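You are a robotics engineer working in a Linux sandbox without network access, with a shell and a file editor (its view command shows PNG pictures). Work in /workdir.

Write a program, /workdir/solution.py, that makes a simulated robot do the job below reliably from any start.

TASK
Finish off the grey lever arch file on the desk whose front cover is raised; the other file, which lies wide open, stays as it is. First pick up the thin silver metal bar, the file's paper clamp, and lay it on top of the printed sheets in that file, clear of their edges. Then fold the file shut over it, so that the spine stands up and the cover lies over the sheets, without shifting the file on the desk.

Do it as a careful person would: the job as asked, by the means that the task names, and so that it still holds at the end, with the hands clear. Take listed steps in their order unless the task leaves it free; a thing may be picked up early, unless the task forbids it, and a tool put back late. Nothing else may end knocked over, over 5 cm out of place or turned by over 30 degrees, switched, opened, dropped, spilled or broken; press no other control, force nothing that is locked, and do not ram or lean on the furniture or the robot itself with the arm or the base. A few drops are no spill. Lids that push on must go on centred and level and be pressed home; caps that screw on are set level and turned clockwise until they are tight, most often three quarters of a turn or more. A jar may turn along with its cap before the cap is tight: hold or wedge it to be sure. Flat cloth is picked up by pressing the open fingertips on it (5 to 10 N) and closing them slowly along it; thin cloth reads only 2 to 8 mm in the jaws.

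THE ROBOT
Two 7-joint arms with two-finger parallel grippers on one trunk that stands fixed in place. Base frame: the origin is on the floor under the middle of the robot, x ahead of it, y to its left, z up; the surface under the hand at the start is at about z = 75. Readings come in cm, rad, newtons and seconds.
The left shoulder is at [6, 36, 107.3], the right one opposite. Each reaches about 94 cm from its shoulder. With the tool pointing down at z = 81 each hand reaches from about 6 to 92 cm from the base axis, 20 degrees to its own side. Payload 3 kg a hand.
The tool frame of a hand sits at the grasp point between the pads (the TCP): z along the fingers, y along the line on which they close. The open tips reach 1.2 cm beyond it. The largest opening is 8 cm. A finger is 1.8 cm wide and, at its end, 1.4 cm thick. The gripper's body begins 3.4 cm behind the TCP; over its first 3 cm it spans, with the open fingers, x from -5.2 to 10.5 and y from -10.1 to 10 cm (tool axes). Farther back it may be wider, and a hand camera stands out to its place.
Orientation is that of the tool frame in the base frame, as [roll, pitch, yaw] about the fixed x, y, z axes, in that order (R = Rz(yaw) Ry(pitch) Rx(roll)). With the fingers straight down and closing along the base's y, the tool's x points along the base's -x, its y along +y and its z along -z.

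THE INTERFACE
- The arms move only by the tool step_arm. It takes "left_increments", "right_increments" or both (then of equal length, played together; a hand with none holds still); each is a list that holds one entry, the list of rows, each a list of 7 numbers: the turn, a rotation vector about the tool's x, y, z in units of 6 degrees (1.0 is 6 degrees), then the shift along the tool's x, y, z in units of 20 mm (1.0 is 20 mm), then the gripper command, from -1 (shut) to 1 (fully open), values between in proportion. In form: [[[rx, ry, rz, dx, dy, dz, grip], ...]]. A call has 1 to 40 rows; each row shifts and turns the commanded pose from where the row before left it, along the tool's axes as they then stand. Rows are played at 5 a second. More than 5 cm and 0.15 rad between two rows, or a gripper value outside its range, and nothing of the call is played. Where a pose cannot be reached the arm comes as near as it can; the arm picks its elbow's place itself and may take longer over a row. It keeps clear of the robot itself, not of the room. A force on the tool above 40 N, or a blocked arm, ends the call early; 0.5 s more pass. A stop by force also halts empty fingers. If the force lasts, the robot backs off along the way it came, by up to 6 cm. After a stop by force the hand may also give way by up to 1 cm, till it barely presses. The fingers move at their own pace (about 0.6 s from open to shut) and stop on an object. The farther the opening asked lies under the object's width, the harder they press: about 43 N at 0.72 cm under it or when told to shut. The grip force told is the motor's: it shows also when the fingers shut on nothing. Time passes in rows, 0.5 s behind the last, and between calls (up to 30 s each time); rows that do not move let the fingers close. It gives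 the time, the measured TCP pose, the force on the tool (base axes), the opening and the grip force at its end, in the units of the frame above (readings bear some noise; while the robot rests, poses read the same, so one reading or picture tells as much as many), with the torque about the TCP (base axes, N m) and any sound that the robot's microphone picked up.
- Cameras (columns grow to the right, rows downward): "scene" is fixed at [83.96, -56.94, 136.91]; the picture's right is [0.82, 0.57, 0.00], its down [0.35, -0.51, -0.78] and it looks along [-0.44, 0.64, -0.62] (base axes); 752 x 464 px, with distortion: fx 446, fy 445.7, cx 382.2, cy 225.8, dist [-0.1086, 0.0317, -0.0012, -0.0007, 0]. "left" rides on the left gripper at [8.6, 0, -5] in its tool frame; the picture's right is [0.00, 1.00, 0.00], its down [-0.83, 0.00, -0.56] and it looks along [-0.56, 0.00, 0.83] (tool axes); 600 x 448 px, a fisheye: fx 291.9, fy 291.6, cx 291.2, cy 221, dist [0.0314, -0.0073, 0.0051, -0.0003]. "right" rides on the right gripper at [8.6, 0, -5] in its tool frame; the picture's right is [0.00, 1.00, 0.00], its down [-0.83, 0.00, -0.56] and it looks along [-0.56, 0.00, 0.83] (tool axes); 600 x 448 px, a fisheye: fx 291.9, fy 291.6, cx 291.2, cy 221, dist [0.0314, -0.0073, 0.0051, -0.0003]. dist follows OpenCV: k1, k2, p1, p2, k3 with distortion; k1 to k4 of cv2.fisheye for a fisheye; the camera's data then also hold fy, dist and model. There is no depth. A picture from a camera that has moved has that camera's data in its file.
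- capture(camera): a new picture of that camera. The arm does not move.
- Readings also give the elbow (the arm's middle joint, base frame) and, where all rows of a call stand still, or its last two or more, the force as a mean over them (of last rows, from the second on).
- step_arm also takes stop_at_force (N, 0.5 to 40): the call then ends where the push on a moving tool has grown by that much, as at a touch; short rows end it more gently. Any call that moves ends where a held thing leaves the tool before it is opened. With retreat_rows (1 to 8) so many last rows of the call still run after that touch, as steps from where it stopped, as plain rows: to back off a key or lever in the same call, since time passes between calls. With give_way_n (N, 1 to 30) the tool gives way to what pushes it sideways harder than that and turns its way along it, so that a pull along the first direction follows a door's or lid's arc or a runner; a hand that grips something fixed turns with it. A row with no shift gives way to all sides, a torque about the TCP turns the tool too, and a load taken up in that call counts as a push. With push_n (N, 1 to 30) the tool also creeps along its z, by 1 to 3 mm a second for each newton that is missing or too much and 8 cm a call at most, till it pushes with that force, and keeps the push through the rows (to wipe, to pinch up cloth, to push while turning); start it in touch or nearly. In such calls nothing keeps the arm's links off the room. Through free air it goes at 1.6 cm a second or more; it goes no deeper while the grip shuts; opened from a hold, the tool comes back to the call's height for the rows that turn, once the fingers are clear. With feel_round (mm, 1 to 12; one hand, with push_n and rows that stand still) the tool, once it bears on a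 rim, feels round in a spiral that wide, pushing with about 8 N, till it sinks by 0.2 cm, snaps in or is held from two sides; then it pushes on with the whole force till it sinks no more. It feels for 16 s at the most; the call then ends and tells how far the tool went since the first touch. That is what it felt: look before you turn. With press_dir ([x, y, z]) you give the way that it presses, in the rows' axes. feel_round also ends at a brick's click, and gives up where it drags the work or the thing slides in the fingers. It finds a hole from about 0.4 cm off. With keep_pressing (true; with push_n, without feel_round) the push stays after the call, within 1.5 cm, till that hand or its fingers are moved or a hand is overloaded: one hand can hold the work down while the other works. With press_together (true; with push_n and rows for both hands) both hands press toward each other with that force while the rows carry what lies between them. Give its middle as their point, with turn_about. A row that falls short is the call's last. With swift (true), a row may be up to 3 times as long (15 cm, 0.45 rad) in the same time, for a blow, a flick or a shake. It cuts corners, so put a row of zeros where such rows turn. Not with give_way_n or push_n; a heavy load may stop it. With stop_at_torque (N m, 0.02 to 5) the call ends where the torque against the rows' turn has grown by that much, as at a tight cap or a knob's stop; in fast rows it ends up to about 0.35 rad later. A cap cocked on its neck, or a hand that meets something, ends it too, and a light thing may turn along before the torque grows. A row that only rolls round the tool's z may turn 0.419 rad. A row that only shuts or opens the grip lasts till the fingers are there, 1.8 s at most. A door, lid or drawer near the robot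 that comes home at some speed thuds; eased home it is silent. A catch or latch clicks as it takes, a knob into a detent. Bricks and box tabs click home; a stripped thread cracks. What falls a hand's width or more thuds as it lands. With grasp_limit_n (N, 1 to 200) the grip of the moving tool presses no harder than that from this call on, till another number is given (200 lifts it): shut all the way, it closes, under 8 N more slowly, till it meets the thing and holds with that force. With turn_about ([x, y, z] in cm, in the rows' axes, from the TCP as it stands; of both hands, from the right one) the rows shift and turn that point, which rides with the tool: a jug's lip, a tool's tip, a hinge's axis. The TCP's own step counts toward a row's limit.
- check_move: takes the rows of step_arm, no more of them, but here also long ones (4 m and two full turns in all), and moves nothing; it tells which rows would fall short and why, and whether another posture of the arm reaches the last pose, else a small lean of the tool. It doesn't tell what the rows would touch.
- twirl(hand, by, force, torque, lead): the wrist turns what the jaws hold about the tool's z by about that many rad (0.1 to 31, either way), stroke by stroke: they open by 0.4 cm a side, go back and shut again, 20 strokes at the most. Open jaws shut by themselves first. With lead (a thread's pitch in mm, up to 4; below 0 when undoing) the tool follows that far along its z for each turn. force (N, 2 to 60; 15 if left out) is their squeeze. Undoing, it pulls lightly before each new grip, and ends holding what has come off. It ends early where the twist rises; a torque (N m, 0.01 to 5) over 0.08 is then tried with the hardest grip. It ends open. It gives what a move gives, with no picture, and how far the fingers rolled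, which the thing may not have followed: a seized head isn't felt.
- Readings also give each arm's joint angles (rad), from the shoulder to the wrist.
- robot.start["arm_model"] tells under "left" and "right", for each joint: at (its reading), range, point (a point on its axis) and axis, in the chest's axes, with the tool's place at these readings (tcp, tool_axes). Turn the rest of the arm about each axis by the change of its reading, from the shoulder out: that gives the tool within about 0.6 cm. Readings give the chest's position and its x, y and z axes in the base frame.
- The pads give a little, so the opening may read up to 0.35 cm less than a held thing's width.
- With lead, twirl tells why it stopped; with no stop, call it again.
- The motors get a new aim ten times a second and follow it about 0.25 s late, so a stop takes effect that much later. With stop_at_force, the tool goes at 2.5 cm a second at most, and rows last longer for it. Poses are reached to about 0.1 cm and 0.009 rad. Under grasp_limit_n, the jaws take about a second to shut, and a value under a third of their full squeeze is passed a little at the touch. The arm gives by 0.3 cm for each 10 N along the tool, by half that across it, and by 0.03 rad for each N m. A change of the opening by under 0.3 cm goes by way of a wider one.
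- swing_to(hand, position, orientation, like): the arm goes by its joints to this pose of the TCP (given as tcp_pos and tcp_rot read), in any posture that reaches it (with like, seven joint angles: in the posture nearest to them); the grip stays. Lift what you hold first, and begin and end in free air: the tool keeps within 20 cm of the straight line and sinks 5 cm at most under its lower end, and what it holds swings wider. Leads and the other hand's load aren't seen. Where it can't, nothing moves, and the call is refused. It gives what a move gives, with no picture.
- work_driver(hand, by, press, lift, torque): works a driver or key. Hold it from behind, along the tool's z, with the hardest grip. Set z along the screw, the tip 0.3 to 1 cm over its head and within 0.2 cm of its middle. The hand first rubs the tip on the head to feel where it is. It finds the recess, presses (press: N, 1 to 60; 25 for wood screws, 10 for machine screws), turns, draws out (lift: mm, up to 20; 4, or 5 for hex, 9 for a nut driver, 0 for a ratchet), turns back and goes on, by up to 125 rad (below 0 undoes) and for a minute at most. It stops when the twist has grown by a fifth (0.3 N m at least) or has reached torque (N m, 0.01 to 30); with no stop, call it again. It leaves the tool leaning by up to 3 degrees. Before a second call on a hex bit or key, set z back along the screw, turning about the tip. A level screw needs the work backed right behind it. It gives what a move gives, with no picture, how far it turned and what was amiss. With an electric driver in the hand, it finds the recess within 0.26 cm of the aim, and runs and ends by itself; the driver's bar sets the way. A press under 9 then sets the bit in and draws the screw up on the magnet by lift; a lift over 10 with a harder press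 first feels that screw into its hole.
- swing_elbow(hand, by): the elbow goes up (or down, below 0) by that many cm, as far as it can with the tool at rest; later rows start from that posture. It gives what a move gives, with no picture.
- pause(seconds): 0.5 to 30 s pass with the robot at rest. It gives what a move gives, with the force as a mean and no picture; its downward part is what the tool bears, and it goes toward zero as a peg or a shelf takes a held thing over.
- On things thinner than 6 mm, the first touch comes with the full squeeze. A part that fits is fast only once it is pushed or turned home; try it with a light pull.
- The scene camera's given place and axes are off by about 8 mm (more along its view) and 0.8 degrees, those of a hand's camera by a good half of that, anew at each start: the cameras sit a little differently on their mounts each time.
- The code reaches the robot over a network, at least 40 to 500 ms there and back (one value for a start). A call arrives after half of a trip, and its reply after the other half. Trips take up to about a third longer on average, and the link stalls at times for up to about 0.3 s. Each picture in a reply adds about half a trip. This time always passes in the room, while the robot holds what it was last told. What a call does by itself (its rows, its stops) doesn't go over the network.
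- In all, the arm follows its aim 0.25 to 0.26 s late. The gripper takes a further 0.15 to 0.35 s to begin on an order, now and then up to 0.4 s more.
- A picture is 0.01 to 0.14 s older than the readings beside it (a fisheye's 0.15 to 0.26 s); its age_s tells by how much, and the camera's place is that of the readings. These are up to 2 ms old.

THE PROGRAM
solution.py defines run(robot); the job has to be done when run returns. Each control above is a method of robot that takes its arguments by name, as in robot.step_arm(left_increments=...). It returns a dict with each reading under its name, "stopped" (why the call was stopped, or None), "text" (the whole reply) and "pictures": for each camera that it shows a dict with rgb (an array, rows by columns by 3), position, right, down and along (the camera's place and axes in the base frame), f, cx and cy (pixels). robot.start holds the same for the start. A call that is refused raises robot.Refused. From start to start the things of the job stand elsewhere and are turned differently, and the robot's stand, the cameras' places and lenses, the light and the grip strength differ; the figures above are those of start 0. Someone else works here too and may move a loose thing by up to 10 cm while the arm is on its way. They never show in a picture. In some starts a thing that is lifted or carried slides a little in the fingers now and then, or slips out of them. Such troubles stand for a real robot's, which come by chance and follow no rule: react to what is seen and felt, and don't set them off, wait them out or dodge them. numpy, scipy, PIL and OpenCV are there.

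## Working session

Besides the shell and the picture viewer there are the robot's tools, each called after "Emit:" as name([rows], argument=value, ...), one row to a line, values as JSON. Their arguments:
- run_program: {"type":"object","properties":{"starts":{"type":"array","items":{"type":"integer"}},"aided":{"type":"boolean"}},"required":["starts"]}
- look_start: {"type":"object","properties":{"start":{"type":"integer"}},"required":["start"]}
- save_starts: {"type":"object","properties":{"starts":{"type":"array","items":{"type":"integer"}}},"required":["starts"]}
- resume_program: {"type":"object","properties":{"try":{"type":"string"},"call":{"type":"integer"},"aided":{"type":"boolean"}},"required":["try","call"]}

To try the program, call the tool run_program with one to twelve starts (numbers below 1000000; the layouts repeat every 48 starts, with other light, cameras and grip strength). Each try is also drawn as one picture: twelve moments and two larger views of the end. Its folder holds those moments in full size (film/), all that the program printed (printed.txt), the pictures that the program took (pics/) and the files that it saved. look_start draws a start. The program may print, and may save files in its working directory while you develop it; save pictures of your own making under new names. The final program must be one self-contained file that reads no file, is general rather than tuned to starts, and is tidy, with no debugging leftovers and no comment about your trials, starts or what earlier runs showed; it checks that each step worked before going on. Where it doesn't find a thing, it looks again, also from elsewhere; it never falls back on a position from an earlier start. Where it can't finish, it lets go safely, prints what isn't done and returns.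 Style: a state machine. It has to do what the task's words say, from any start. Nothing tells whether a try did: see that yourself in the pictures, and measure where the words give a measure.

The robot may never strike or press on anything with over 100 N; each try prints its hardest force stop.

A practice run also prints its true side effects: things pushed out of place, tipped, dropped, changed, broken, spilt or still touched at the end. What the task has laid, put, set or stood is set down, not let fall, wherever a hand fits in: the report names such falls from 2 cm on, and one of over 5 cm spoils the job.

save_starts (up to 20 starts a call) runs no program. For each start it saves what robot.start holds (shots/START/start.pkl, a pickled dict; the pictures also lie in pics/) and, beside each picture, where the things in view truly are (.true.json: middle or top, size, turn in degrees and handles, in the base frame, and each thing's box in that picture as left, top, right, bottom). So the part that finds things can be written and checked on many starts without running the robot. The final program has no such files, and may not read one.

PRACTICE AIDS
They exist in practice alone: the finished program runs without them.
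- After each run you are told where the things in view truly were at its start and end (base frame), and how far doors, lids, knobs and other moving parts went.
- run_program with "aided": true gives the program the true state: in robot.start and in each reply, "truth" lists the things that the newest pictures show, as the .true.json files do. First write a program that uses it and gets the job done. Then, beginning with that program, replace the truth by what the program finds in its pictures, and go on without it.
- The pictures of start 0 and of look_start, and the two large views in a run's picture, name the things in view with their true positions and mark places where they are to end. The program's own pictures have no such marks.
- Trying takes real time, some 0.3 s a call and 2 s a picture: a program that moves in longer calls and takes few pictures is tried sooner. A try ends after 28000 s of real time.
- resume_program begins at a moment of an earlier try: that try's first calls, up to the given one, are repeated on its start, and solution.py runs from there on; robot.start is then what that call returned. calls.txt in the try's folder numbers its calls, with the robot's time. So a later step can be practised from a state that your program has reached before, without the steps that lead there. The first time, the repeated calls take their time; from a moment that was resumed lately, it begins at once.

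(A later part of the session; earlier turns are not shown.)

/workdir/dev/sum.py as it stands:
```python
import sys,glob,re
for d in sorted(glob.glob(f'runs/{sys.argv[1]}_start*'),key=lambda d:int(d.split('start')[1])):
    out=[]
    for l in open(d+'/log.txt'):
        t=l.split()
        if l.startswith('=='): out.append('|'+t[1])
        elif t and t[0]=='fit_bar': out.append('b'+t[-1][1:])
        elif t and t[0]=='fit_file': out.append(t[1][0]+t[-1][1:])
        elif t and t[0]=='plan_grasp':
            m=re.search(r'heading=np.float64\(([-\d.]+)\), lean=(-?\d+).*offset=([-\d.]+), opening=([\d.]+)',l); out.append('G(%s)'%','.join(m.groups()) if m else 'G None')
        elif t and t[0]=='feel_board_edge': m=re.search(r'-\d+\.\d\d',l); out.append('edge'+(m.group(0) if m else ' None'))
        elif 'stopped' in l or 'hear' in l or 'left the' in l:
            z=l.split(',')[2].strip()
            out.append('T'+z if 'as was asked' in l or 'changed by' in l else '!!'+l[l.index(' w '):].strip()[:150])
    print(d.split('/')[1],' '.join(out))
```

Emit:
run_program(starts=[13,14,15,16,17,18,19,20,25,35])

```text
start 13: the program ran to its end; ended at 155 s after 65 calls; force stops 0; side effects: none; picture: runs/013_start13/film.png
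truly, at the start (base frame, cm): paper compressor bar middle [76.9, -7.7, 75.2], turned -164.0 degrees; voucher file posts top [52.0, -3.8, 75.3], turned -90.0 degrees; voucher file spine middle [52.4, 14.6, 75.1], turned to 0.0 degrees (shut 90.0, open 0.0); voucher file cover middle [52.0, 13.7, 88.7], turned to 108.0 degrees (shut 101.0, open 0.0); voucher file lower eyelet spring middle [51.8, 16.9, 78.9], slid to 0.0 (shut 0.0, open 0.2); compressor bar far jaw middle [77.2, -8.7, 75.6], slid to 0.06 (shut 0.0, open -0.2); compressor bar near jaw middle [76.6, -6.7, 75.6], slid to 0.06 (shut 0.0, open -0.2); voucher file arches middle [52.0, 8.6, 78.7], turned to -0.0 degrees (shut 0.0, open 25.0); cash voucher middle [52.5, -2.9, 75.4], its own corners [[37.9, 6.8, 75.3], [37.6, -14.2, 75.3], [67.3, -14.7, 75.3], [67.6, 6.3, 75.3]], 100% lying open; cash voucher middle [52.2, -2.7, 75.3], its own corners [[37.5, 7.1, 75.3], [37.2, -13.9, 75.3], [66.9, -14.4, 75.3], [67.2, 6.6, 75.3]], 100% lying open; cash voucher middle [51.9, -2.8, 75.3], its own corners [[37.0, 6.7, 75.3], [37.1, -14.3, 75.3], [66.8, -14.2, 75.3], [66.7, 6.8, 75.3]], 100% lying open; voucher file middle [52.0, -3.0, 77.6], turned -90.0 degrees; voucher file lever middle [48.9, 7.1, 76.8], turned to -0.0 degrees (shut 0.0, open 68.0)
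truly, at the end (base frame, cm): voucher file posts top [52.0, -3.7, 75.3], turned -90.0 degrees; voucher file spine middle [52.5, 11.1, 78.7], turned to 92.0 degrees (shut 90.0, open 0.0); voucher file cover middle [52.0, -2.9, 78.8], turned to 101.5 degrees (shut 101.0, open 0.0); voucher file arches middle [52.1, 8.7, 78.7], turned to -0.0 degrees (shut 0.0, open 25.0); cash voucher middle [52.5, -2.7, 75.4], its own corners [[38.0, 7.1, 75.3], [37.5, -13.9, 75.3], [67.2, -14.5, 75.3], [67.6, 6.5, 75.3]], 100% lying open; voucher file middle [52.0, -2.9, 77.6], turned -90.0 degrees
truly, parts that move: voucher file spine turns from 90 (shut) to 0 (open) degrees: 0 at the start, 0 to 92 on the way, 92 at the end; voucher file cover turns from 101 (shut) to 0 (open) degrees: 108 at the start, 101.5 to 108 on the way, 101.5 at the end; voucher file lower eyelet spring slides from 0 (shut) to 2 (open) mm: 0 at the start, 0 to 0 on the way, 0 at the end; compressor bar far jaw slides from 0 (shut) to -2 (open) mm: 0.6 at the start, 0.6 to 0.6 on the way, 0.6 at the end; compressor bar near jaw slides from 0 (shut) to -2 (open) mm: 0.6 at the start, 0.6 to 0.6 on the way, 0.6 at the end; voucher file arches turns from 0 (shut) to 25 (open) degrees: -0 at the start, -0 to -0 on the way, -0 at the end; voucher file lever turns from 0 (shut) to 68 (open) degrees: -0 at the start, -0 to -0 on the way, -0 at the end; lower front tray link turns from 0 (shut) to 39 (open) degrees: 0 at the start, 0 to 0 on the way, 0 at the end
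find_file find_bar pick_bar lay_bar check_bar lower_cover check_cover push_spine check_shut | Done.

start 14: the program ran to its end; ended at 155 s after 59 calls; force stops 0; side effects: none; picture: runs/013_start14/film.png
truly, at the start (base frame, cm): paper compressor bar middle [51.7, -26.2, 75.2], turned 56.0 degrees; voucher file posts top [57.0, -3.8, 75.3], turned -90.0 degrees; voucher file spine middle [57.4, 14.6, 75.1], turned to 0.0 degrees (shut 90.0, open 0.0); voucher file cover middle [57.0, 13.7, 88.7], turned to 108.0 degrees (shut 101.0, open 0.0); compressor bar near jaw middle [52.6, -26.8, 75.6], slid to 0.06 (shut 0.0, open -0.2); compressor bar far jaw middle [50.8, -25.6, 75.6], slid to 0.06 (shut 0.0, open -0.2); voucher file upper eyelet spring middle [57.2, 16.9, 78.9], slid to -0.0 (shut 0.0, open 0.2); voucher file arches middle [57.0, 8.6, 78.7], turned to -0.0 degrees (shut 0.0, open 25.0); voucher file lever middle [53.9, 7.1, 76.8], turned to -0.0 degrees (shut 0.0, open 68.0); cash voucher middle [57.5, -3.0, 75.4], its own corners [[42.9, 6.7, 75.3], [42.6, -14.3, 75.3], [72.3, -14.7, 75.3], [72.6, 6.3, 75.3]], 100% lying open; cash voucher middle [56.9, -2.8, 75.3], its own corners [[42.0, 6.7, 75.3], [42.1, -14.3, 75.3], [71.8, -14.2, 75.3], [71.7, 6.8, 75.3]], 100% lying open; cash voucher middle [57.2, -2.7, 75.3], its own corners [[42.5, 7.0, 75.3], [42.2, -14.0, 75.3], [71.9, -14.4, 75.3], [72.2, 6.6, 75.3]], 100% lying open; voucher file middle [57.0, -3.1, 77.6], turned -90.0 degrees
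truly, at the end (base frame, cm): paper compressor bar middle [56.6, -5.2, 75.6], turned 88.0 degrees; voucher file posts top [57.0, -3.4, 75.3], turned -90.0 degrees; voucher file spine middle [57.5, 11.4, 78.7], turned to 92.1 degrees (shut 90.0, open 0.0); voucher file cover middle [57.0, -2.7, 78.8], turned to 101.4 degrees (shut 101.0, open 0.0); voucher file arches middle [57.1, 9.0, 78.7], turned to -0.0 degrees (shut 0.0, open 25.0); compressor bar near jaw middle [57.7, -5.3, 75.9], slid to 0.06 (shut 0.0, open -0.2); compressor bar far jaw middle [55.6, -5.2, 75.9], slid to 0.06 (shut 0.0, open -0.2); cash voucher middle [57.4, -2.6, 75.4], its own corners [[42.9, 7.2, 75.3], [42.4, -13.8, 75.3], [72.1, -14.4, 75.3], [72.6, 6.6, 75.3]], 100% lying open; cash voucher middle [57.1, -2.3, 75.3], its own corners [[42.5, 7.5, 75.3], [42.0, -13.5, 75.3], [71.7, -14.1, 75.3], [72.2, 6.9, 75.3]], 100% lying open; cash voucher middle [56.9, -2.4, 75.3], its own corners [[42.1, 7.2, 75.3], [42.0, -13.8, 75.3], [71.7, -13.9, 75.3], [71.8, 7.1, 75.3]], 100% lying open; voucher file middle [57.0, -2.7, 77.6], turned -90.0 degrees
truly, parts that move: voucher file spine turns from 90 (shut) to 0 (open) degrees: 0 at the start, 0 to 92.1 on the way, 92.1 at the end; voucher file cover turns from 101 (shut) to 0 (open) degrees: 108 at the start, 101.1 to 108 on the way, 101.4 at the end; compressor bar near jaw slides from 0 (shut) to -2 (open) mm: 0.6 at the start, 0.6 to 0.6 on the way, 0.6 at the end; compressor bar far jaw slides from 0 (shut) to -2 (open) mm: 0.6 at the start, 0.6 to 0.6 on the way, 0.6 at the end; voucher file upper eyelet spring slides from 0 (shut) to 2 (open) mm: -0 at the start, -0 to -0 on the way, -0 at the end; voucher file arches turns from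 0 (shut) to 25 (open) degrees: -0 at the start, -0 to -0 on the way, -0 at the end; voucher file lever turns from 0 (shut) to 68 (open) degrees: -0 at the start, -0 to -0 on the way, -0 at the end; top desk pedestal drawer slides from 0 (shut) to 455 (open) mm: 0 at the start, 0 to 0 on the way, 0 at the end
find_file find_bar pick_bar lay_bar check_bar lower_cover check_cover push_spine check_shut | Done.

start 15: the program ran to its end; ended at 164 s after 71 calls; force stops 0; side effects: none; picture: runs/013_start15/film.png
truly, at the start (base frame, cm): paper compressor bar middle [64.9, -42.8, 75.2], turned -54.0 degrees; voucher file posts top [57.0, 1.2, 75.3], turned -90.0 degrees; voucher file spine middle [57.4, 19.6, 75.1], turned to 0.0 degrees (shut 90.0, open 0.0); voucher file cover middle [57.0, 18.7, 88.7], turned to 108.0 degrees (shut 101.0, open 0.0); voucher file arches middle [57.0, 13.6, 78.7], turned to -0.0 degrees (shut 0.0, open 25.0); voucher file lever middle [53.9, 12.1, 76.8], turned to -0.0 degrees (shut 0.0, open 68.0); cash voucher middle [57.5, 2.0, 75.4], its own corners [[42.9, 11.7, 75.3], [42.6, -9.3, 75.3], [72.3, -9.7, 75.3], [72.6, 11.3, 75.3]], 100% lying open; cash voucher middle [56.9, 2.2, 75.3], its own corners [[42.0, 11.7, 75.3], [42.1, -9.3, 75.3], [71.8, -9.2, 75.3], [71.7, 11.8, 75.3]], 100% lying open; cash voucher middle [57.2, 2.3, 75.3], its own corners [[42.5, 12.0, 75.3], [42.2, -9.0, 75.3], [71.9, -9.4, 75.3], [72.2, 11.6, 75.3]], 100% lying open; voucher file middle [57.0, 1.9, 77.6], turned -90.0 degrees; compressor bar far jaw middle [65.7, -42.2, 75.6], slid to 0.06 (shut 0.0, open -0.2); compressor bar near jaw middle [64.0, -43.4, 75.6], slid to 0.06 (shut 0.0, open -0.2)
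truly, at the end (base frame, cm): voucher file posts top [57.0, 1.3, 75.3], turned -90.0 degrees; voucher file spine middle [57.5, 16.0, 78.7], turned to 92.7 degrees (shut 90.0, open 0.0); voucher file cover middle [57.0, 1.9, 78.8], turned to 100.8 degrees (shut 101.0, open 0.0); voucher file arches middle [57.1, 13.7, 78.7], turned to -0.0 degrees (shut 0.0, open 25.0); cash voucher middle [57.5, 2.2, 75.4], its own corners [[42.9, 12.0, 75.3], [42.5, -9.0, 75.3], [72.2, -9.6, 75.3], [72.6, 11.4, 75.3]], 100% lying open; voucher file middle [57.0, 2.0, 77.6], turned -90.0 degrees
truly, parts that move: voucher file spine turns from 90 (shut) to 0 (open) degrees: 0 at the start, 0 to 92.7 on the way, 92.7 at the end; voucher file cover turns from 101 (shut) to 0 (open) degrees: 108 at the start, 100.8 to 108 on the way, 100.8 at the end; voucher file arches turns from 0 (shut) to 25 (open) degrees: -0 at the start, -0 to -0 on the way, -0 at the end; voucher file lever turns from 0 (shut) to 68 (open) degrees: -0 at the start, -0 to -0 on the way, -0 at the end; compressor bar far jaw slides from 0 (shut) to -2 (open) mm: 0.6 at the start, 0.6 to 0.6 on the way, 0.6 at the end; compressor bar near jaw slides from 0 (shut) to -2 (open) mm: 0.6 at the start, 0.6 to 0.6 on the way, 0.6 at the end
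find_file find_bar pick_bar lay_bar check_bar lower_cover check_cover push_spine check_shut | Done.

start 16: the program ran to its end; ended at 189 s after 75 calls; force stops 1, the hardest at 40 N; side effects: none; picture: runs/013_start16/film.png
truly, at the start (base frame, cm): paper compressor bar middle [66.4, -28.3, 75.2], turned 125.0 degrees; voucher file posts top [62.0, 6.2, 75.3], turned -90.0 degrees; voucher file spine middle [62.4, 24.6, 75.1], turned to 0.0 degrees (shut 90.0, open 0.0); voucher file cover middle [62.0, 23.7, 88.7], turned to 108.0 degrees (shut 101.0, open 0.0); voucher file arches middle [62.0, 18.6, 78.7], turned to -0.0 degrees (shut 0.0, open 25.0); voucher file lever middle [58.9, 17.1, 76.8], turned to -0.0 degrees (shut 0.0, open 68.0); voucher file middle [62.0, 7.0, 77.6], turned -90.0 degrees; cash voucher middle [62.2, 7.3, 75.3], its own corners [[47.5, 17.1, 75.3], [47.2, -3.9, 75.3], [76.9, -4.4, 75.3], [77.2, 16.6, 75.3]], 100% lying open; cash voucher middle [61.9, 7.2, 75.3], its own corners [[47.0, 16.7, 75.3], [47.1, -4.3, 75.3], [76.8, -4.2, 75.3], [76.7, 16.8, 75.3]], 100% lying open; cash voucher middle [62.5, 7.1, 75.4], its own corners [[47.9, 16.8, 75.3], [47.6, -4.2, 75.3], [77.3, -4.7, 75.3], [77.6, 16.3, 75.3]], 100% lying open
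truly, at the end (base frame, cm): voucher file posts top [62.2, 6.4, 75.3], turned -90.0 degrees; voucher file spine middle [62.7, 21.1, 78.7], turned to 92.3 degrees (shut 90.0, open 0.0); voucher file cover middle [62.2, 7.1, 78.8], turned to 101.2 degrees (shut 101.0, open 0.0); voucher file arches middle [62.3, 18.8, 78.7], turned to -0.0 degrees (shut 0.0, open 25.0); voucher file middle [62.2, 7.1, 77.6], turned -90.0 degrees
truly, parts that move: voucher file spine turns from 90 (shut) to 0 (open) degrees: 0 at the start, 0 to 92.3 on the way, 92.3 at the end; voucher file cover turns from 101 (shut) to 0 (open) degrees: 108 at the start, 101.2 to 108 on the way, 101.2 at the end; voucher file arches turns from 0 (shut) to 25 (open) degrees: -0 at the start, -0 to -0 on the way, -0 at the end; voucher file lever turns from 0 (shut) to 68 (open) degrees: -0 at the start, -0 to -0 on the way, -0 at the end; compressor bar far jaw slides from 0 (shut) to -2 (open) mm: 0.6 at the start, 0.6 to 0.6 on the way, 0.6 at the end; compressor bar near jaw slides from 0 (shut) to -2 (open) mm: 0.6 at the start, 0.6 to 0.6 on the way, 0.6 at the end; top desk pedestal drawer slides from 0 (shut) to 455 (open) mm: 0 at the start, 0 to 0 on the way, 0 at the end; voucher file upper eyelet spring slides from 0 (shut) to 2 (open) mm: -0 at the start, -0 to -0 on the way, -0 at the end
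find_file find_bar pick_bar lay_bar find_bar pick_bar lay_bar check_bar lower_cover check_cover push_spine check_shut | Done.

start 17: the program ran to its end; ended at 148 s after 63 calls; force stops 0; side effects: none; picture: runs/013_start17/film.png
truly, at the start (base frame, cm): paper compressor bar middle [84.8, -27.9, 75.2], turned -119.0 degrees; voucher file posts top [57.0, -3.8, 75.3], turned -90.0 degrees; voucher file spine middle [57.4, 14.6, 75.1], turned to 0.0 degrees (shut 90.0, open 0.0); voucher file cover middle [57.0, 13.7, 88.7], turned to 108.0 degrees (shut 101.0, open 0.0); voucher file arches middle [57.0, 8.6, 78.7], turned to -0.0 degrees (shut 0.0, open 25.0); cash voucher middle [57.5, -3.0, 75.4], its own corners [[42.9, 6.7, 75.3], [42.6, -14.3, 75.3], [72.3, -14.7, 75.3], [72.6, 6.3, 75.3]], 100% lying open; cash voucher middle [57.2, -2.7, 75.3], its own corners [[42.5, 7.0, 75.3], [42.2, -14.0, 75.3], [71.9, -14.4, 75.3], [72.2, 6.6, 75.3]], 100% lying open; cash voucher middle [56.9, -2.8, 75.3], its own corners [[42.0, 6.7, 75.3], [42.1, -14.3, 75.3], [71.8, -14.2, 75.3], [71.7, 6.8, 75.3]], 100% lying open; voucher file middle [57.0, -3.1, 77.6], turned -90.0 degrees; voucher file lever middle [53.9, 7.1, 76.8], turned to -0.0 degrees (shut 0.0, open 68.0); compressor bar near jaw middle [83.9, -27.4, 75.6], slid to 0.06 (shut 0.0, open -0.2); compressor bar far jaw middle [85.7, -28.4, 75.6], slid to 0.06 (shut 0.0, open -0.2)
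truly, at the end (base frame, cm): voucher file posts top [57.0, -3.5, 75.3], turned -90.0 degrees; voucher file spine middle [57.4, 11.3, 78.7], turned to 91.3 degrees (shut 90.0, open 0.0); voucher file cover middle [57.0, -2.6, 78.8], turned to 102.3 degrees (shut 101.0, open 0.0); voucher file arches middle [57.0, 8.9, 78.7], turned to -0.0 degrees (shut 0.0, open 25.0); voucher file middle [57.0, -2.7, 77.6], turned -90.0 degrees
truly, parts that move: voucher file spine turns from 90 (shut) to 0 (open) degrees: 0 at the start, 0 to 91.3 on the way, 91.3 at the end; voucher file cover turns from 101 (shut) to 0 (open) degrees: 108 at the start, 101 to 108 on the way, 102.3 at the end; voucher file arches turns from 0 (shut) to 25 (open) degrees: -0 at the start, -0 to -0 on the way, -0 at the end; voucher file lever turns from 0 (shut) to 68 (open) degrees: -0 at the start, -0 to -0 on the way, -0 at the end; compressor bar near jaw slides from 0 (shut) to -2 (open) mm: 0.6 at the start, 0.6 to 0.6 on the way, 0.6 at the end; compressor bar far jaw slides from 0 (shut) to -2 (open) mm: 0.6 at the start, 0.6 to 0.6 on the way, 0.6 at the end; bill file lever turns from 0 (shut) to 68 (open) degrees: -0 at the start, -0 to -0 on the way, -0 at the end; bill file arches turns from 0 (shut) to 25 (open) degrees: -0 at the start, -0 to -0 on the way, -0 at the end
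find_file find_bar pick_bar lay_bar check_bar lower_cover check_cover push_spine check_shut | Done.

start 18: the program ran to its end; ended at 143 s after 59 calls; force stops 0; side effects: none; picture: runs/013_start18/film.png
truly, at the start (base frame, cm): paper compressor bar middle [61.7, -31.9, 75.2], turned -124.0 degrees; voucher file posts top [57.0, -3.8, 75.3], turned -90.0 degrees; voucher file spine middle [57.4, 14.6, 75.1], turned to 0.0 degrees (shut 90.0, open 0.0); voucher file cover middle [57.0, 13.7, 88.7], turned to 108.0 degrees (shut 101.0, open 0.0); compressor bar near jaw middle [60.8, -31.3, 75.6], slid to 0.06 (shut 0.0, open -0.2); compressor bar far jaw middle [62.6, -32.5, 75.6], slid to 0.06 (shut 0.0, open -0.2); voucher file arches middle [57.0, 8.6, 78.7], turned to -0.0 degrees (shut 0.0, open 25.0); voucher file lever middle [53.9, 7.1, 76.8], turned to -0.0 degrees (shut 0.0, open 68.0); cash voucher middle [57.5, -3.0, 75.4], its own corners [[42.9, 6.7, 75.3], [42.6, -14.3, 75.3], [72.3, -14.7, 75.3], [72.6, 6.3, 75.3]], 100% lying open; cash voucher middle [56.9, -2.8, 75.3], its own corners [[42.0, 6.7, 75.3], [42.1, -14.3, 75.3], [71.8, -14.2, 75.3], [71.7, 6.8, 75.3]], 100% lying open; cash voucher middle [57.2, -2.7, 75.3], its own corners [[42.5, 7.0, 75.3], [42.2, -14.0, 75.3], [71.9, -14.4, 75.3], [72.2, 6.6, 75.3]], 100% lying open; voucher file middle [57.0, -3.1, 77.6], turned -90.0 degrees
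truly, at the end (base frame, cm): paper compressor bar middle [57.6, -5.6, 75.6], turned -91.0 degrees; voucher file posts top [57.1, -3.9, 75.3], turned -90.0 degrees; voucher file spine middle [57.5, 10.9, 78.7], turned to 91.9 degrees (shut 90.0, open 0.0); voucher file cover middle [57.1, -3.1, 78.8], turned to 101.6 degrees (shut 101.0, open 0.0); voucher file arches middle [57.1, 8.5, 78.7], turned to -0.0 degrees (shut 0.0, open 25.0); compressor bar near jaw middle [56.5, -5.6, 75.9], slid to 0.06 (shut 0.0, open -0.2); compressor bar far jaw middle [58.6, -5.7, 75.9], slid to 0.06 (shut 0.0, open -0.2); cash voucher middle [57.5, -3.0, 75.4], its own corners [[43.0, 6.8, 75.3], [42.5, -14.2, 75.3], [72.2, -14.8, 75.3], [72.7, 6.2, 75.3]], 100% lying open; voucher file middle [57.1, -3.2, 77.6], turned -90.0 degrees
truly, parts that move: voucher file spine turns from 90 (shut) to 0 (open) degrees: 0 at the start, 0 to 91.9 on the way, 91.9 at the end; voucher file cover turns from 101 (shut) to 0 (open) degrees: 108 at the start, 101.6 to 108 on the way, 101.6 at the end; compressor bar near jaw slides from 0 (shut) to -2 (open) mm: 0.6 at the start, 0.6 to 0.6 on the way, 0.6 at the end; compressor bar far jaw slides from 0 (shut) to -2 (open) mm: 0.6 at the start, 0.6 to 0.6 on the way, 0.6 at the end; voucher file arches turns from 0 (shut) to 25 (open) degrees: -0 at the start, -0 to -0 on the way, -0 at the end; voucher file lever turns from 0 (shut) to 68 (open) degrees: -0 at the start, -0 to -0 on the way, -0 at the end
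find_file find_bar pick_bar lay_bar check_bar lower_cover check_cover push_spine check_shut | Done.

start 19: the program ran to its end; ended at 146 s after 62 calls; force stops 0; side effects: none; picture: runs/013_start19/film.png
truly, at the start (base frame, cm): paper compressor bar middle [74.5, -20.2, 75.2], turned -146.0 degrees; voucher file posts top [52.0, 1.2, 75.3], turned -90.0 degrees; voucher file spine middle [52.4, 19.6, 75.1], turned to 0.0 degrees (shut 90.0, open 0.0); voucher file cover middle [52.0, 18.7, 88.7], turned to 108.0 degrees (shut 101.0, open 0.0); voucher file arches middle [52.0, 13.6, 78.7], turned to -0.0 degrees (shut 0.0, open 25.0); compressor bar near jaw middle [73.9, -19.3, 75.6], slid to 0.06 (shut 0.0, open -0.2); compressor bar far jaw middle [75.1, -21.1, 75.6], slid to 0.06 (shut 0.0, open -0.2); voucher file lever middle [48.9, 12.1, 76.8], turned to -0.0 degrees (shut 0.0, open 68.0); cash voucher middle [52.5, 2.0, 75.4], its own corners [[37.9, 11.7, 75.3], [37.6, -9.2, 75.3], [67.3, -9.7, 75.3], [67.6, 11.3, 75.3]], 100% lying open; cash voucher middle [52.2, 2.3, 75.3], its own corners [[37.5, 12.0, 75.3], [37.2, -9.0, 75.3], [66.9, -9.4, 75.3], [67.2, 11.6, 75.3]], 100% lying open; cash voucher middle [51.9, 2.2, 75.3], its own corners [[37.0, 11.7, 75.3], [37.1, -9.3, 75.3], [66.8, -9.2, 75.3], [66.7, 11.8, 75.3]], 100% lying open; voucher file middle [52.0, 1.9, 77.6], turned -90.0 degrees
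truly, at the end (base frame, cm): voucher file posts top [52.1, 1.4, 75.3], turned -91.0 degrees; voucher file spine middle [52.7, 16.2, 78.7], turned to 92.0 degrees (shut 90.0, open 0.0); voucher file cover middle [52.1, 2.2, 78.8], turned to 101.5 degrees (shut 101.0, open 0.0); voucher file arches middle [52.3, 13.8, 78.7], turned to -0.0 degrees (shut 0.0, open 25.0); cash voucher middle [52.6, 2.2, 75.4], its own corners [[38.1, 12.0, 75.3], [37.6, -8.9, 75.3], [67.3, -9.6, 75.3], [67.8, 11.4, 75.3]], 100% lying open; voucher file middle [52.1, 2.2, 77.6], turned -91.0 degrees
truly, parts that move: voucher file spine turns from 90 (shut) to 0 (open) degrees: 0 at the start, 0 to 92 on the way, 92 at the end; voucher file cover turns from 101 (shut) to 0 (open) degrees: 108 at the start, 101.5 to 108 on the way, 101.5 at the end; voucher file arches turns from 0 (shut) to 25 (open) degrees: -0 at the start, -0 to -0 on the way, -0 at the end; compressor bar near jaw slides from 0 (shut) to -2 (open) mm: 0.6 at the start, 0.6 to 0.6 on the way, 0.6 at the end; compressor bar far jaw slides from 0 (shut) to -2 (open) mm: 0.6 at the start, 0.6 to 0.6 on the way, 0.6 at the end; voucher file lever turns from 0 (shut) to 68 (open) degrees: -0 at the start, -0 to -0 on the way, -0 at the end; bill file lever turns from 0 (shut) to 68 (open) degrees: -0 at the start, -0 to -0 on the way, -0 at the end; bill file arches turns from 0 (shut) to 25 (open) degrees: -0 at the start, -0 to -0 on the way, -0 at the end
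find_file find_bar pick_bar lay_bar check_bar lower_cover check_cover push_spine check_shut | Done.

start 20: the program ran to its end; ended at 160 s after 64 calls; force stops 0; side effects: none; picture: runs/013_start20/film.png
truly, at the start (base frame, cm): paper compressor bar middle [44.8, -30.0, 75.2], turned 21.0 degrees; voucher file posts top [52.0, -3.8, 75.3], turned -90.0 degrees; voucher file spine middle [52.4, 14.6, 75.1], turned to 0.0 degrees (shut 90.0, open 0.0); voucher file cover middle [52.0, 13.7, 88.7], turned to 108.0 degrees (shut 101.0, open 0.0); cash voucher middle [52.5, -2.9, 75.4], its own corners [[37.9, 6.8, 75.3], [37.6, -14.2, 75.3], [67.3, -14.7, 75.3], [67.6, 6.3, 75.3]], 100% lying open; cash voucher middle [52.2, -2.7, 75.3], its own corners [[37.5, 7.1, 75.3], [37.2, -13.9, 75.3], [66.9, -14.4, 75.3], [67.2, 6.6, 75.3]], 100% lying open; cash voucher middle [51.9, -2.8, 75.3], its own corners [[37.0, 6.7, 75.3], [37.1, -14.3, 75.3], [66.8, -14.2, 75.3], [66.7, 6.8, 75.3]], 100% lying open; voucher file middle [52.0, -3.0, 77.6], turned -90.0 degrees; compressor bar far jaw middle [44.4, -29.0, 75.6], slid to 0.06 (shut 0.0, open -0.2); compressor bar near jaw middle [45.2, -31.0, 75.6], slid to 0.06 (shut 0.0, open -0.2); voucher file upper eyelet spring middle [52.2, 16.9, 78.9], slid to -0.0 (shut 0.0, open 0.2); voucher file arches middle [52.0, 8.6, 78.7], turned to -0.0 degrees (shut 0.0, open 25.0); voucher file lever middle [48.9, 7.1, 76.8], turned to -0.0 degrees (shut 0.0, open 68.0)
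truly, at the end (base frame, cm): paper compressor bar middle [51.7, -6.5, 75.6], turned 89.0 degrees; voucher file posts top [52.0, -3.8, 75.3], turned -90.0 degrees; voucher file spine middle [52.5, 11.1, 78.7], turned to 91.0 degrees (shut 90.0, open 0.0); voucher file cover middle [52.0, -2.9, 78.8], turned to 102.5 degrees (shut 101.0, open 0.0); voucher file arches middle [52.1, 8.6, 78.7], turned to -0.0 degrees (shut 0.0, open 25.0); compressor bar near jaw middle [52.8, -6.5, 75.9], slid to 0.06 (shut 0.0, open -0.2); compressor bar far jaw middle [50.7, -6.4, 75.9], slid to 0.06 (shut 0.0, open -0.2); cash voucher middle [52.5, -2.9, 75.4], its own corners [[37.9, 6.9, 75.3], [37.5, -14.1, 75.3], [67.2, -14.7, 75.3], [67.6, 6.3, 75.3]], 100% lying open; voucher file middle [52.0, -3.0, 77.6], turned -90.0 degrees
truly, parts that move: voucher file spine turns from 90 (shut) to 0 (open) degrees: 0 at the start, 0 to 91 on the way, 91 at the end; voucher file cover turns from 101 (shut) to 0 (open) degrees: 108 at the start, 101.6 to 108 on the way, 102.5 at the end; compressor bar far jaw slides from 0 (shut) to -2 (open) mm: 0.6 at the start, 0.6 to 0.6 on the way, 0.6 at the end; compressor bar near jaw slides from 0 (shut) to -2 (open) mm: 0.6 at the start, 0.6 to 0.6 on the way, 0.6 at the end; voucher file upper eyelet spring slides from 0 (shut) to 2 (open) mm: -0 at the start, -0 to -0 on the way, -0 at the end; voucher file arches turns from 0 (shut) to 25 (open) degrees: -0 at the start, -0 to -0 on the way, -0 at the end; voucher file lever turns from 0 (shut) to 68 (open) degrees: -0 at the start, -0 to -0 on the way, -0 at the end
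find_file find_bar pick_bar lay_bar check_bar lower_cover check_cover push_spine check_shut | Done.

start 25: the program ran to its end; ended at 166 s after 62 calls; force stops 0; side effects: none; picture: runs/013_start25/film.png
truly, at the start (base frame, cm): paper compressor bar middle [83.3, -11.1, 75.2], turned -103.0 degrees; voucher file posts top [52.0, -3.8, 75.3], turned -90.0 degrees; voucher file spine middle [52.4, 14.6, 75.1], turned to 0.0 degrees (shut 90.0, open 0.0); voucher file cover middle [52.0, 13.7, 88.7], turned to 108.0 degrees (shut 101.0, open 0.0); cash voucher middle [52.5, -3.0, 75.4], its own corners [[37.9, 6.7, 75.3], [37.6, -14.2, 75.3], [67.3, -14.7, 75.3], [67.6, 6.3, 75.3]], 100% lying open; cash voucher middle [52.2, -2.7, 75.3], its own corners [[37.5, 7.0, 75.3], [37.2, -14.0, 75.3], [66.9, -14.4, 75.3], [67.2, 6.6, 75.3]], 100% lying open; cash voucher middle [51.9, -2.8, 75.3], its own corners [[37.0, 6.7, 75.3], [37.1, -14.3, 75.3], [66.8, -14.2, 75.3], [66.7, 6.8, 75.3]], 100% lying open; voucher file middle [52.0, -3.1, 77.6], turned -90.0 degrees; compressor bar near jaw middle [82.3, -10.9, 75.6], slid to 0.06 (shut 0.0, open -0.2); compressor bar far jaw middle [84.3, -11.4, 75.6], slid to 0.06 (shut 0.0, open -0.2); voucher file arches middle [52.0, 8.6, 78.7], turned to -0.0 degrees (shut 0.0, open 25.0); voucher file lever middle [48.9, 7.1, 76.8], turned to -0.0 degrees (shut 0.0, open 68.0)
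truly, at the end (base frame, cm): voucher file posts top [52.0, -3.5, 75.3], turned -90.0 degrees; voucher file spine middle [52.4, 11.3, 78.7], turned to 91.6 degrees (shut 90.0, open 0.0); voucher file cover middle [52.0, -2.7, 78.8], turned to 101.9 degrees (shut 101.0, open 0.0); voucher file arches middle [52.0, 8.9, 78.7], turned to -0.0 degrees (shut 0.0, open 25.0); voucher file middle [52.0, -2.8, 77.6], turned -90.0 degrees
truly, parts that move: voucher file spine turns from 90 (shut) to 0 (open) degrees: 0 at the start, 0 to 91.6 on the way, 91.6 at the end; voucher file cover turns from 101 (shut) to 0 (open) degrees: 108 at the start, 101.3 to 108 on the way, 101.9 at the end; compressor bar near jaw slides from 0 (shut) to -2 (open) mm: 0.6 at the start, 0.6 to 0.6 on the way, 0.6 at the end; compressor bar far jaw slides from 0 (shut) to -2 (open) mm: 0.6 at the start, 0.6 to 0.6 on the way, 0.6 at the end; voucher file arches turns from 0 (shut) to 25 (open) degrees: -0 at the start, -0 to -0 on the way, -0 at the end; voucher file lever turns from 0 (shut) to 68 (open) degrees: -0 at the start, -0 to -0 on the way, -0 at the end; bill file lever turns from 0 (shut) to 68 (open) degrees: -0 at the start, -0 to -0 on the way, -0 at the end; bill file spine turns from 90 (shut) to 0 (open) degrees: 0 at the start, 0 to 0 on the way, 0 at the end
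find_file find_bar pick_bar lay_bar check_bar lower_cover check_cover push_spine check_shut | Done.

start 35: the program ran to its end; ended at 161 s after 65 calls; force stops 1, the hardest at 40 N; side effects: none; picture: runs/013_start35/film.png
truly, at the start (base frame, cm): paper compressor bar middle [82.8, -19.0, 75.2], turned 6.0 degrees; voucher file posts top [57.0, -8.8, 75.3], turned -90.0 degrees; voucher file spine middle [57.4, 9.6, 75.1], turned to 0.0 degrees (shut 90.0, open 0.0); voucher file cover middle [57.0, 8.7, 88.7], turned to 108.0 degrees (shut 101.0, open 0.0); voucher file arches middle [57.0, 3.6, 78.7], turned to -0.0 degrees (shut 0.0, open 25.0); voucher file lever middle [53.9, 2.1, 76.8], turned to -0.0 degrees (shut 0.0, open 68.0); cash voucher middle [57.5, -8.0, 75.4], its own corners [[42.9, 1.7, 75.3], [42.6, -19.3, 75.3], [72.3, -19.7, 75.3], [72.6, 1.3, 75.3]], 100% lying open; cash voucher middle [56.9, -7.8, 75.3], its own corners [[42.0, 1.7, 75.3], [42.1, -19.3, 75.3], [71.8, -19.2, 75.3], [71.7, 1.8, 75.3]], 100% lying open; cash voucher middle [57.2, -7.7, 75.3], its own corners [[42.5, 2.0, 75.3], [42.2, -19.0, 75.3], [71.9, -19.4, 75.3], [72.2, 1.6, 75.3]], 100% lying open; voucher file middle [57.0, -8.1, 77.6], turned -90.0 degrees; compressor bar near jaw middle [82.9, -20.1, 75.6], slid to 0.06 (shut 0.0, open -0.2); compressor bar far jaw middle [82.7, -18.0, 75.6], slid to 0.06 (shut 0.0, open -0.2)
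truly, at the end (base frame, cm): voucher file posts top [57.0, -8.7, 75.3], turned -90.0 degrees; voucher file spine middle [57.5, 6.1, 78.7], turned to 91.8 degrees (shut 90.0, open 0.0); voucher file cover middle [57.0, -7.9, 78.8], turned to 101.7 degrees (shut 101.0, open 0.0); voucher file arches middle [57.1, 3.7, 78.7], turned to -0.0 degrees (shut 0.0, open 25.0); voucher file middle [57.0, -8.0, 77.6], turned -90.0 degrees
truly, parts that move: voucher file spine turns from 90 (shut) to 0 (open) degrees: 0 at the start, 0 to 91.9 on the way, 91.8 at the end; voucher file cover turns from 101 (shut) to 0 (open) degrees: 108 at the start, 101.6 to 108 on the way, 101.7 at the end; voucher file arches turns from 0 (shut) to 25 (open) degrees: -0 at the start, -0 to -0 on the way, -0 at the end; voucher file lever turns from 0 (shut) to 68 (open) degrees: -0 at the start, -0 to -0 on the way, -0 at the end; compressor bar near jaw slides from 0 (shut) to -2 (open) mm: 0.6 at the start, 0.6 to 0.6 on the way, 0.6 at the end; compressor bar far jaw slides from 0 (shut) to -2 (open) mm: 0.6 at the start, 0.6 to 0.6 on the way, 0.6 at the end; bill file lever turns from 0 (shut) to 68 (open) degrees: -0 at the start, -0 to -0 on the way, -0 at the end; bill file spine turns from 90 (shut) to 0 (open) degrees: 0 at the start, 0 to 0 on the way, 0 at the end
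find_file find_bar pick_bar lay_bar check_bar lower_cover check_cover push_spine check_shut | Done.
```

```bash
cd /workdir && python dev/sum.py 013 | cut -c1-700; grep -n -B4 -A4 "40 N\|limit\|above" runs/013_start16/log.txt runs/013_start35/log.txt | cut -c1-260
```

```text
013_start13 |find_file r.60 r.65 |find_bar b.60 |pick_bar G(-74.0,0,0.0,4.4) b.63 G(-74.0,0,0.0,4.4) b.65 T76.22 |lay_bar T76.64 |check_bar r.65 b.54 |lower_cover |check_cover r.21 l.48 |push_spine T76.51 edge-28.11 |check_shut T78.85
013_start14 |find_file r.65 r.63 |find_bar b.75 |pick_bar G(-34.0,0,0.0,4.4) b.69 T76.24 |lay_bar T76.63 |check_bar r.65 b.54 |lower_cover |check_cover r.23 l.48 |push_spine T76.53 edge-28.63 |check_shut T78.73
013_start15 |find_file r.65 r.64 |find_bar b.31 b.74 |pick_bar G(36.0,0,0.0,4.4) b.46 G(41.0,0,0.0,4.4) b.72 G(42.0,0,0.0,4.4) b.72 T76.22 |lay_bar T76.66 |check_bar r.64 b.53 |lower_cover |check_cover r.21 l.48 |push_spine T76.5 edge-27.76 |check_shut T78.91
013_start16 |find_file r.63 r.65 |find_bar b.73 |pick_bar G(35.0,0,0.0,4.4) b.76 T76.23 |lay_bar !!w 0.0 f [-0.4, 0.6, -0.1] stopped in row 11 (right hand): the held thing left the tool; the commanded pose is now the measured one |find_bar b.77 |pick_bar G(18.0,0,0.0,4.4) b.77 T76.24 |lay_bar T76.66 |check_bar r.65 b.53 |lower_cover |check_cover r.20 l.49 |push_spine !!w 8.0 f [0.1, 0.2, 1.2] stopped in row 12 (right hand): the force on the tool passed its limit at 40 N (the readings are from after th edge-28.35 |check_shut T78.85
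013_start17 |find_file r.66 r.65 |find_bar b.42 |pick_bar G(-28.0,0,0.0,4.4) b.60 G(-28.0,10,0.0,4.4) b.64 T76.37 |lay_bar T77.13 |check_bar r.65 b.54 |lower_cover |check_cover r.17 l.48 |push_spine T76.51 edge-28.31 |check_shut T78.75
013_start18 |find_file r.66 r.67 |find_bar b.77 |pick_bar G(-34.0,0,0.0,4.4) b.70 T76.24 |lay_bar T76.63 |check_bar r.67 b.46 |lower_cover |check_cover r.25 l.50 |push_spine T76.51 edge-28.43 |check_shut T78.88
013_start19 |find_file r.62 r.65 |find_bar b.64 |pick_bar G(-55.0,0,0.0,4.4) b.62 G(-57.0,0,0.0,4.4) b.62 T76.23 |lay_bar T76.63 |check_bar r.65 b.50 |lower_cover |check_cover r.14 l.48 |push_spine T76.51 edge-28.34 |check_shut T78.77
013_start20 |find_file r.63 r.66 |find_bar b.77 |pick_bar G(-70.0,0,0.0,4.4) b.74 T76.25 |lay_bar T76.66 |check_bar r.65 b.50 |lower_cover |check_cover r.12 l.46 |push_spine T76.52 edge-27.46 |check_shut T78.85
013_start25 |find_file r.64 r.65 |find_bar b.56 |pick_bar G(-12.0,10,0.0,4.4) b.66 G(-13.0,20,0.0,4.4) b.67 T76.46 |lay_bar T76.85 |check_bar r.65 b.51 |lower_cover |check_cover r.10 l.47 |push_spine T76.52 edge-28.08 |check_shut T78.79
013_start35 |find_file r.68 r.68 |find_bar b.52 |pick_bar G(96.0,0,0.0,4.4) b.68 G(96.0,0,0.0,4.4) b.68 T76.23 |lay_bar T76.96 |check_bar r.68 b.45 |lower_cover |check_cover r.22 l.52 |push_spine T76.51 !!w 7.97 f [0.5, -0.6, 0.4] stopped in row 12 (right hand): the force on the tool passed its limit at 40 N (the readings are from after th edge-27.83 |check_shut T78.85
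runs/013_start16/log.txt-57-   fit_file lowered [62.05 21.5 ] -0.25 score 0.49
runs/013_start16/log.txt-58-== push_spine t 102.1
runs/013_start16/log.txt-59-       r [61.82, -13.4, 78.73, -90.16, -39.82, -0.09] err [-0.08, 0.33, 0.23, 0.09, 0.18, -0.09] w 7.98 f [-0.1, 0.1, -0.1]  
runs/013_start16/log.txt-60-       r [61.75, -7.94, 78.15, -90.16, -39.82, -0.09] err [-0.17, 0.39, 0.15, 0.09, 0.18, -0.09] w 7.98 f [-0.3, 0.0, 0.3]  
runs/013_start16/log.txt:61:       r [61.93, -8.03, 76.51, -90.16, -39.82, -0.03] err [0.01, 0.3, 0.81, 0.09, 0.18, -0.03] w 8.0 f [0.1, 0.2, 1.2] stopped in row 12 (right hand): the force on the tool passed its limit at 40 N (the readings are from after th 
runs/013_start16/log.txt-62-       r [61.97, -7.98, 76.5, -90.1, -39.88, -0.02] err [0.05, 0.35, 0.19, 0.15, 0.12, -0.02] w 7.97 f [-2.7, 0.5, 5.6]  
runs/013_start16/log.txt-63-       r [61.93, -7.62, 76.5, -90.22, -39.82, -0.03] err [0.01, 0.41, 0.19, 0.03, 0.18, -0.03] w 8.01 f [0.3, -1.0, 4.6]  
runs/013_start16/log.txt-64-       r [62.0, -7.4, 76.56, -90.22, -39.82, -0.21] err [0.08, 0.33, 0.25, 0.03, 0.18, -0.21] w 8.01 f [-1.6, -2.4, 7.0]  
runs/013_start16/log.txt-65-       r [61.97, -6.94, 76.77, -90.1, -39.99, 0.02] err [0.05, 0.49, 0.46, 0.15, 0.01, 0.02] w 7.97 f [-3.6, -0.0, 9.3]  
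--
runs/013_start35/log.txt-44-       r [57.06, -29.34, 78.38, -90.79, -39.88, 0.02] err [-0.33, 0.04, -0.12, -0.29, 0.12, 0.02] w 7.97 f [0.1, -0.1, -0.2]  
runs/013_start35/log.txt-45-       r [57.23, -23.92, 77.91, -90.79, -39.88, 0.02] err [-0.21, 0.06, -0.09, -0.29, 0.12, 0.02] w 7.97 f [0.2, 0.0, -0.0]  
runs/013_start35/log.txt-46-       r [57.3, -23.99, 76.51, -90.79, -39.88, 0.02] err [-0.14, -0.01, 0.81, -0.29, 0.12, 0.02] w 7.97 f [0.1, 0.2, -0.5] stopped in row 11 (right hand): the force on the tool changed by as much as was asked; the commanded pose now
runs/013_start35/log.txt-47-       r [57.33, -23.95, 76.5, -90.73, -39.88, 0.02] err [-0.11, 0.03, 0.19, -0.23, 0.12, 0.02] w 7.96 f [1.0, -0.2, 5.9]  
runs/013_start35/log.txt:48:       r [57.41, -23.63, 76.52, -90.79, -39.88, 0.02] err [-0.03, 0.05, 0.21, -0.29, 0.12, 0.02] w 7.97 f [0.5, -0.6, 0.4] stopped in row 12 (right hand): the force on the tool passed its limit at 40 N (the readings are from after t
runs/013_start35/log.txt-49-       r [57.53, -23.38, 76.51, -90.79, -39.88, 0.02] err [0.09, 0.0, 0.2, -0.29, 0.12, 0.02] w 7.97 f [-1.3, 0.1, 5.7]  
runs/013_start35/log.txt-50-       r [57.51, -23.03, 76.51, -90.79, -39.88, 0.02] err [0.06, 0.05, 0.2, -0.29, 0.12, 0.02] w 7.97 f [-0.8, 0.3, 6.0]  
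runs/013_start35/log.txt-51-       r [57.41, -22.66, 76.52, -90.79, -39.88, 0.02] err [-0.04, 0.12, 0.21, -0.29, 0.12, 0.02] w 7.97 f [-2.8, -1.5, 6.5]  
runs/013_start35/log.txt-52-       r [57.49, -22.49, 76.55, -90.91, -39.88, -0.49] err [0.04, -0.01, 0.24, -0.41, 0.12, -0.49] w 7.97 f [-0.7, -1.6, 9.5]  
```

```bash
cd /workdir && ls runs/013_start16 && grep -n -i "40 N" -B2 -A2 runs/013_start16/calls.txt runs/013_start35/calls.txt | cut -c1-420; sed -n 58,90p runs/013_start16/log.txt | cut -c1-200
```

```text
calls.txt
film
film.png
log.txt
pics
printed.txt
solution.py
views.pkl
== push_spine t 102.1
       r [61.82, -13.4, 78.73, -90.16, -39.82, -0.09] err [-0.08, 0.33, 0.23, 0.09, 0.18, -0.09] w 7.98 f [-0.1, 0.1, -0.1]  
       r [61.75, -7.94, 78.15, -90.16, -39.82, -0.09] err [-0.17, 0.39, 0.15, 0.09, 0.18, -0.09] w 7.98 f [-0.3, 0.0, 0.3]  
       r [61.93, -8.03, 76.51, -90.16, -39.82, -0.03] err [0.01, 0.3, 0.81, 0.09, 0.18, -0.03] w 8.0 f [0.1, 0.2, 1.2] stopped in row 12 (right hand): the force on the tool passed its limit at 40 N (t
       r [61.97, -7.98, 76.5, -90.1, -39.88, -0.02] err [0.05, 0.35, 0.19, 0.15, 0.12, -0.02] w 7.97 f [-2.7, 0.5, 5.6]  
       r [61.93, -7.62, 76.5, -90.22, -39.82, -0.03] err [0.01, 0.41, 0.19, 0.03, 0.18, -0.03] w 8.01 f [0.3, -1.0, 4.6]  
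       r [62.0, -7.4, 76.56, -90.22, -39.82, -0.21] err [0.08, 0.33, 0.25, 0.03, 0.18, -0.21] w 8.01 f [-1.6, -2.4, 7.0]  
       r [61.97, -6.94, 76.77, -90.1, -39.99, 0.02] err [0.05, 0.49, 0.46, 0.15, 0.01, 0.02] w 7.97 f [-3.6, -0.0, 9.3]  
   feel_board_edge (np.float64(-28.358369539211232), np.float64(0.01223781953935088))
       r [62.02, -6.72, 76.75, -90.1, -39.99, 0.02] err [0.1, 0.47, 0.64, 0.15, 0.01, 0.02] w 7.97 f [-3.3, -1.7, 14.9]  
       l [62.12, 29.66, 85.51, 89.82, -30.08, 0.09] err [0.03, -0.0, 0.02, 0.07, -0.08, 0.09] w 8.0 f [-0.1, 0.1, -0.5]  
       l [61.82, 26.42, 81.44, 89.82, -30.08, 0.09] err [-0.25, -0.04, 0.05, 0.07, -0.08, 0.09] w 8.0 f [0.0, -0.1, -0.0]  
       l [61.79, 23.86, 81.3, 89.82, -30.08, 0.09] err [-0.27, -0.0, -0.09, 0.07, -0.08, 0.09] w 8.0 f [-0.1, 0.1, -0.1]  
       l [61.8, 23.73, 81.32, 89.82, -30.08, 0.09] err [-0.26, 0.07, -0.07, 0.07, -0.08, 0.09] w 8.0 f [-0.0, 0.0, 0.0]  
       l [61.87, 23.53, 81.37, 89.82, -30.08, 0.09] err [-0.19, 0.07, -0.02, 0.07, -0.08, 0.09] w 8.0 f [-0.2, 0.7, 0.0]  
       l [61.83, 23.47, 81.31, 90.16, -30.02, 0.09] err [-0.23, 0.21, -0.08, 0.41, -0.02, 0.09] w 8.0 f [-0.1, 3.6, -0.3]  
       l [61.87, 23.35, 81.26, 90.27, -29.91, 0.09] err [-0.19, 0.29, -0.13, 0.52, 0.09, 0.09] w 8.0 f [-0.1, 5.5, -0.4]  
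       l [61.89, 23.25, 81.28, 90.27, -29.91, 0.09] err [-0.17, 0.39, -0.11, 0.52, 0.09, 0.09] w 8.0 f [-0.3, 4.9, -0.5]  
       l [61.88, 22.98, 81.27, 90.22, -29.91, 0.09] err [-0.18, 0.32, -0.12, 0.47, 0.09, 0.09] w 8.0 f [0.3, 4.7, -0.5]  
       l [61.89, 22.97, 81.3, 90.22, -29.91, 0.09] err [-0.16, 0.51, -0.09, 0.47, 0.09, 0.09] w 8.0 f [-0.2, 5.9, -0.6]  
       l [61.93, 22.9, 81.36, 90.22, -29.79, 0.03] err [-0.12, 0.64, -0.03, 0.47, 0.21, 0.03] w 8.0 f [0.5, 8.6, -0.6]  
       l [61.93, 22.77, 81.43, 90.1, -29.79, 0.03] err [-0.12, 0.71, 0.04, 0.35, 0.21, 0.03] w 8.0 f [0.0, 11.0, -0.7]  
       l [61.9, 22.67, 81.45, 90.1, -29.74, 0.03] err [-0.15, 0.81, 0.06, 0.35, 0.26, 0.03] w 8.0 f [0.1, 12.2, -0.4]  
       l [61.88, 23.09, 81.44, 89.76, -30.08, 0.09] err [-0.18, 0.03, 0.05, 0.01, -0.08, 0.09] w 8.0 f [-0.0, 0.1, 0.0]  
       l [61.93, 29.62, 91.55, 89.76, -30.08, 0.09] err [-0.16, -0.04, 0.06, 0.01, -0.08, 0.09] w 8.0 f [-0.3, -0.0, 0.1]  
       r [61.92, -6.65, 76.84, -90.1, -39.76, 0.03] err [-0.0, 0.54, -0.01, 0.15, 0.24, 0.03] w 7.99 f [-0.1, -1.1, -1.4]  
       r [61.89, -11.7, 76.86, -90.22, -39.82, -0.09] err [-0.01, 0.49, 0.01, 0.03, 0.18, -0.09] w 8.0 f [0.2, -0.0, 0.4]  
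== check_shut t 166.5
       r [61.87, 0.82, 85.8, -90.22, -39.82, -0.09] err [-0.09, 0.61, -0.2, 0.03, 0.18, -0.09] w 8.0 f [-0.0, 0.3, 0.0]  
       r [61.92, 0.2, 86.05, -90.22, -39.82, -0.09] err [-0.04, -0.01, 0.05, 0.03, 0.18, -0.09] w 8.0 f [-0.2, -0.5, 0.0]  
       r [61.99, 0.19, 78.85, -90.22, -39.82, -0.09] err [0.03, -0.02, 1.35, 0.03, 0.18, -0.09] w 8.0 f [-0.4, -0.8, 0.5] stopped in row 10 (right hand): the force on the tool changed by as much as wa
       r [61.88, -0.06, 85.87, -90.22, -39.82, -0.09] err [-0.08, -0.27, -0.13, 0.03, 0.18, -0.09] w 8.0 f [-0.0, 0.2, 0.5]  
       r [62.08, -0.03, 100.05, -90.22, -39.88, 0.15] err [0.12, -0.24, 0.05, 0.03, 0.12, 0.15] w 8.0 f [-0.0, 0.0, 0.2]  
```

```bash
cd /workdir && grep -rn "passed its limit" runs --include=*.txt | cut -c1-330 | head -20; sed -n 1,5p runs/013_start35/calls.txt | cut -c1-300; grep -n "" runs/013_start35/calls.txt | sed -n 36,50p | cut -c1-200
```

```text
runs/013_start16/log.txt:61:       r [61.93, -8.03, 76.51, -90.16, -39.82, -0.03] err [0.01, 0.3, 0.81, 0.09, 0.18, -0.03] w 8.0 f [0.1, 0.2, 1.2] stopped in row 12 (right hand): the force on the tool passed its limit at 40 N (the readings are from after th 
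runs/011_start5/log.txt:57:       r [61.88, -18.72, 76.53, -90.33, -39.71, 0.03] err [0.06, -0.04, 0.2, -0.08, 0.29, 0.03] w 7.99 f [0.4, 0.5, 1.4] stopped in row 7 (right hand): the force on the tool passed its limit at 40 N (the readings are from after the 
runs/013_start35/log.txt:48:       r [57.41, -23.63, 76.52, -90.79, -39.88, 0.02] err [-0.03, 0.05, 0.21, -0.29, 0.12, 0.02] w 7.97 f [0.5, -0.6, 0.4] stopped in row 12 (right hand): the force on the tool passed its limit at 40 N (the readings are from after th 
1 3.8 s step_arm
2 5.8 s step_arm
3 5.9 s capture
4 8.4 s step_arm
5 8.6 s capture
36:36 86.8 s step_arm
37:37 89.6 s step_arm
38:38 92.7 s step_arm
39:39 95.9 s step_arm
40:40 99.1 s step_arm
41:41 102.4 s step_arm
42:42 105.6 s step_arm
43:43 109.2 s step_arm
44:44 114.5 s step_arm
45:45 116.3 s step_arm
46:46 119.9 s step_arm
47:47 121.2 s step_arm
48:48 122.4 s step_arm
49:49 123.6 s step_arm
50:50 125.0 s step_arm
```

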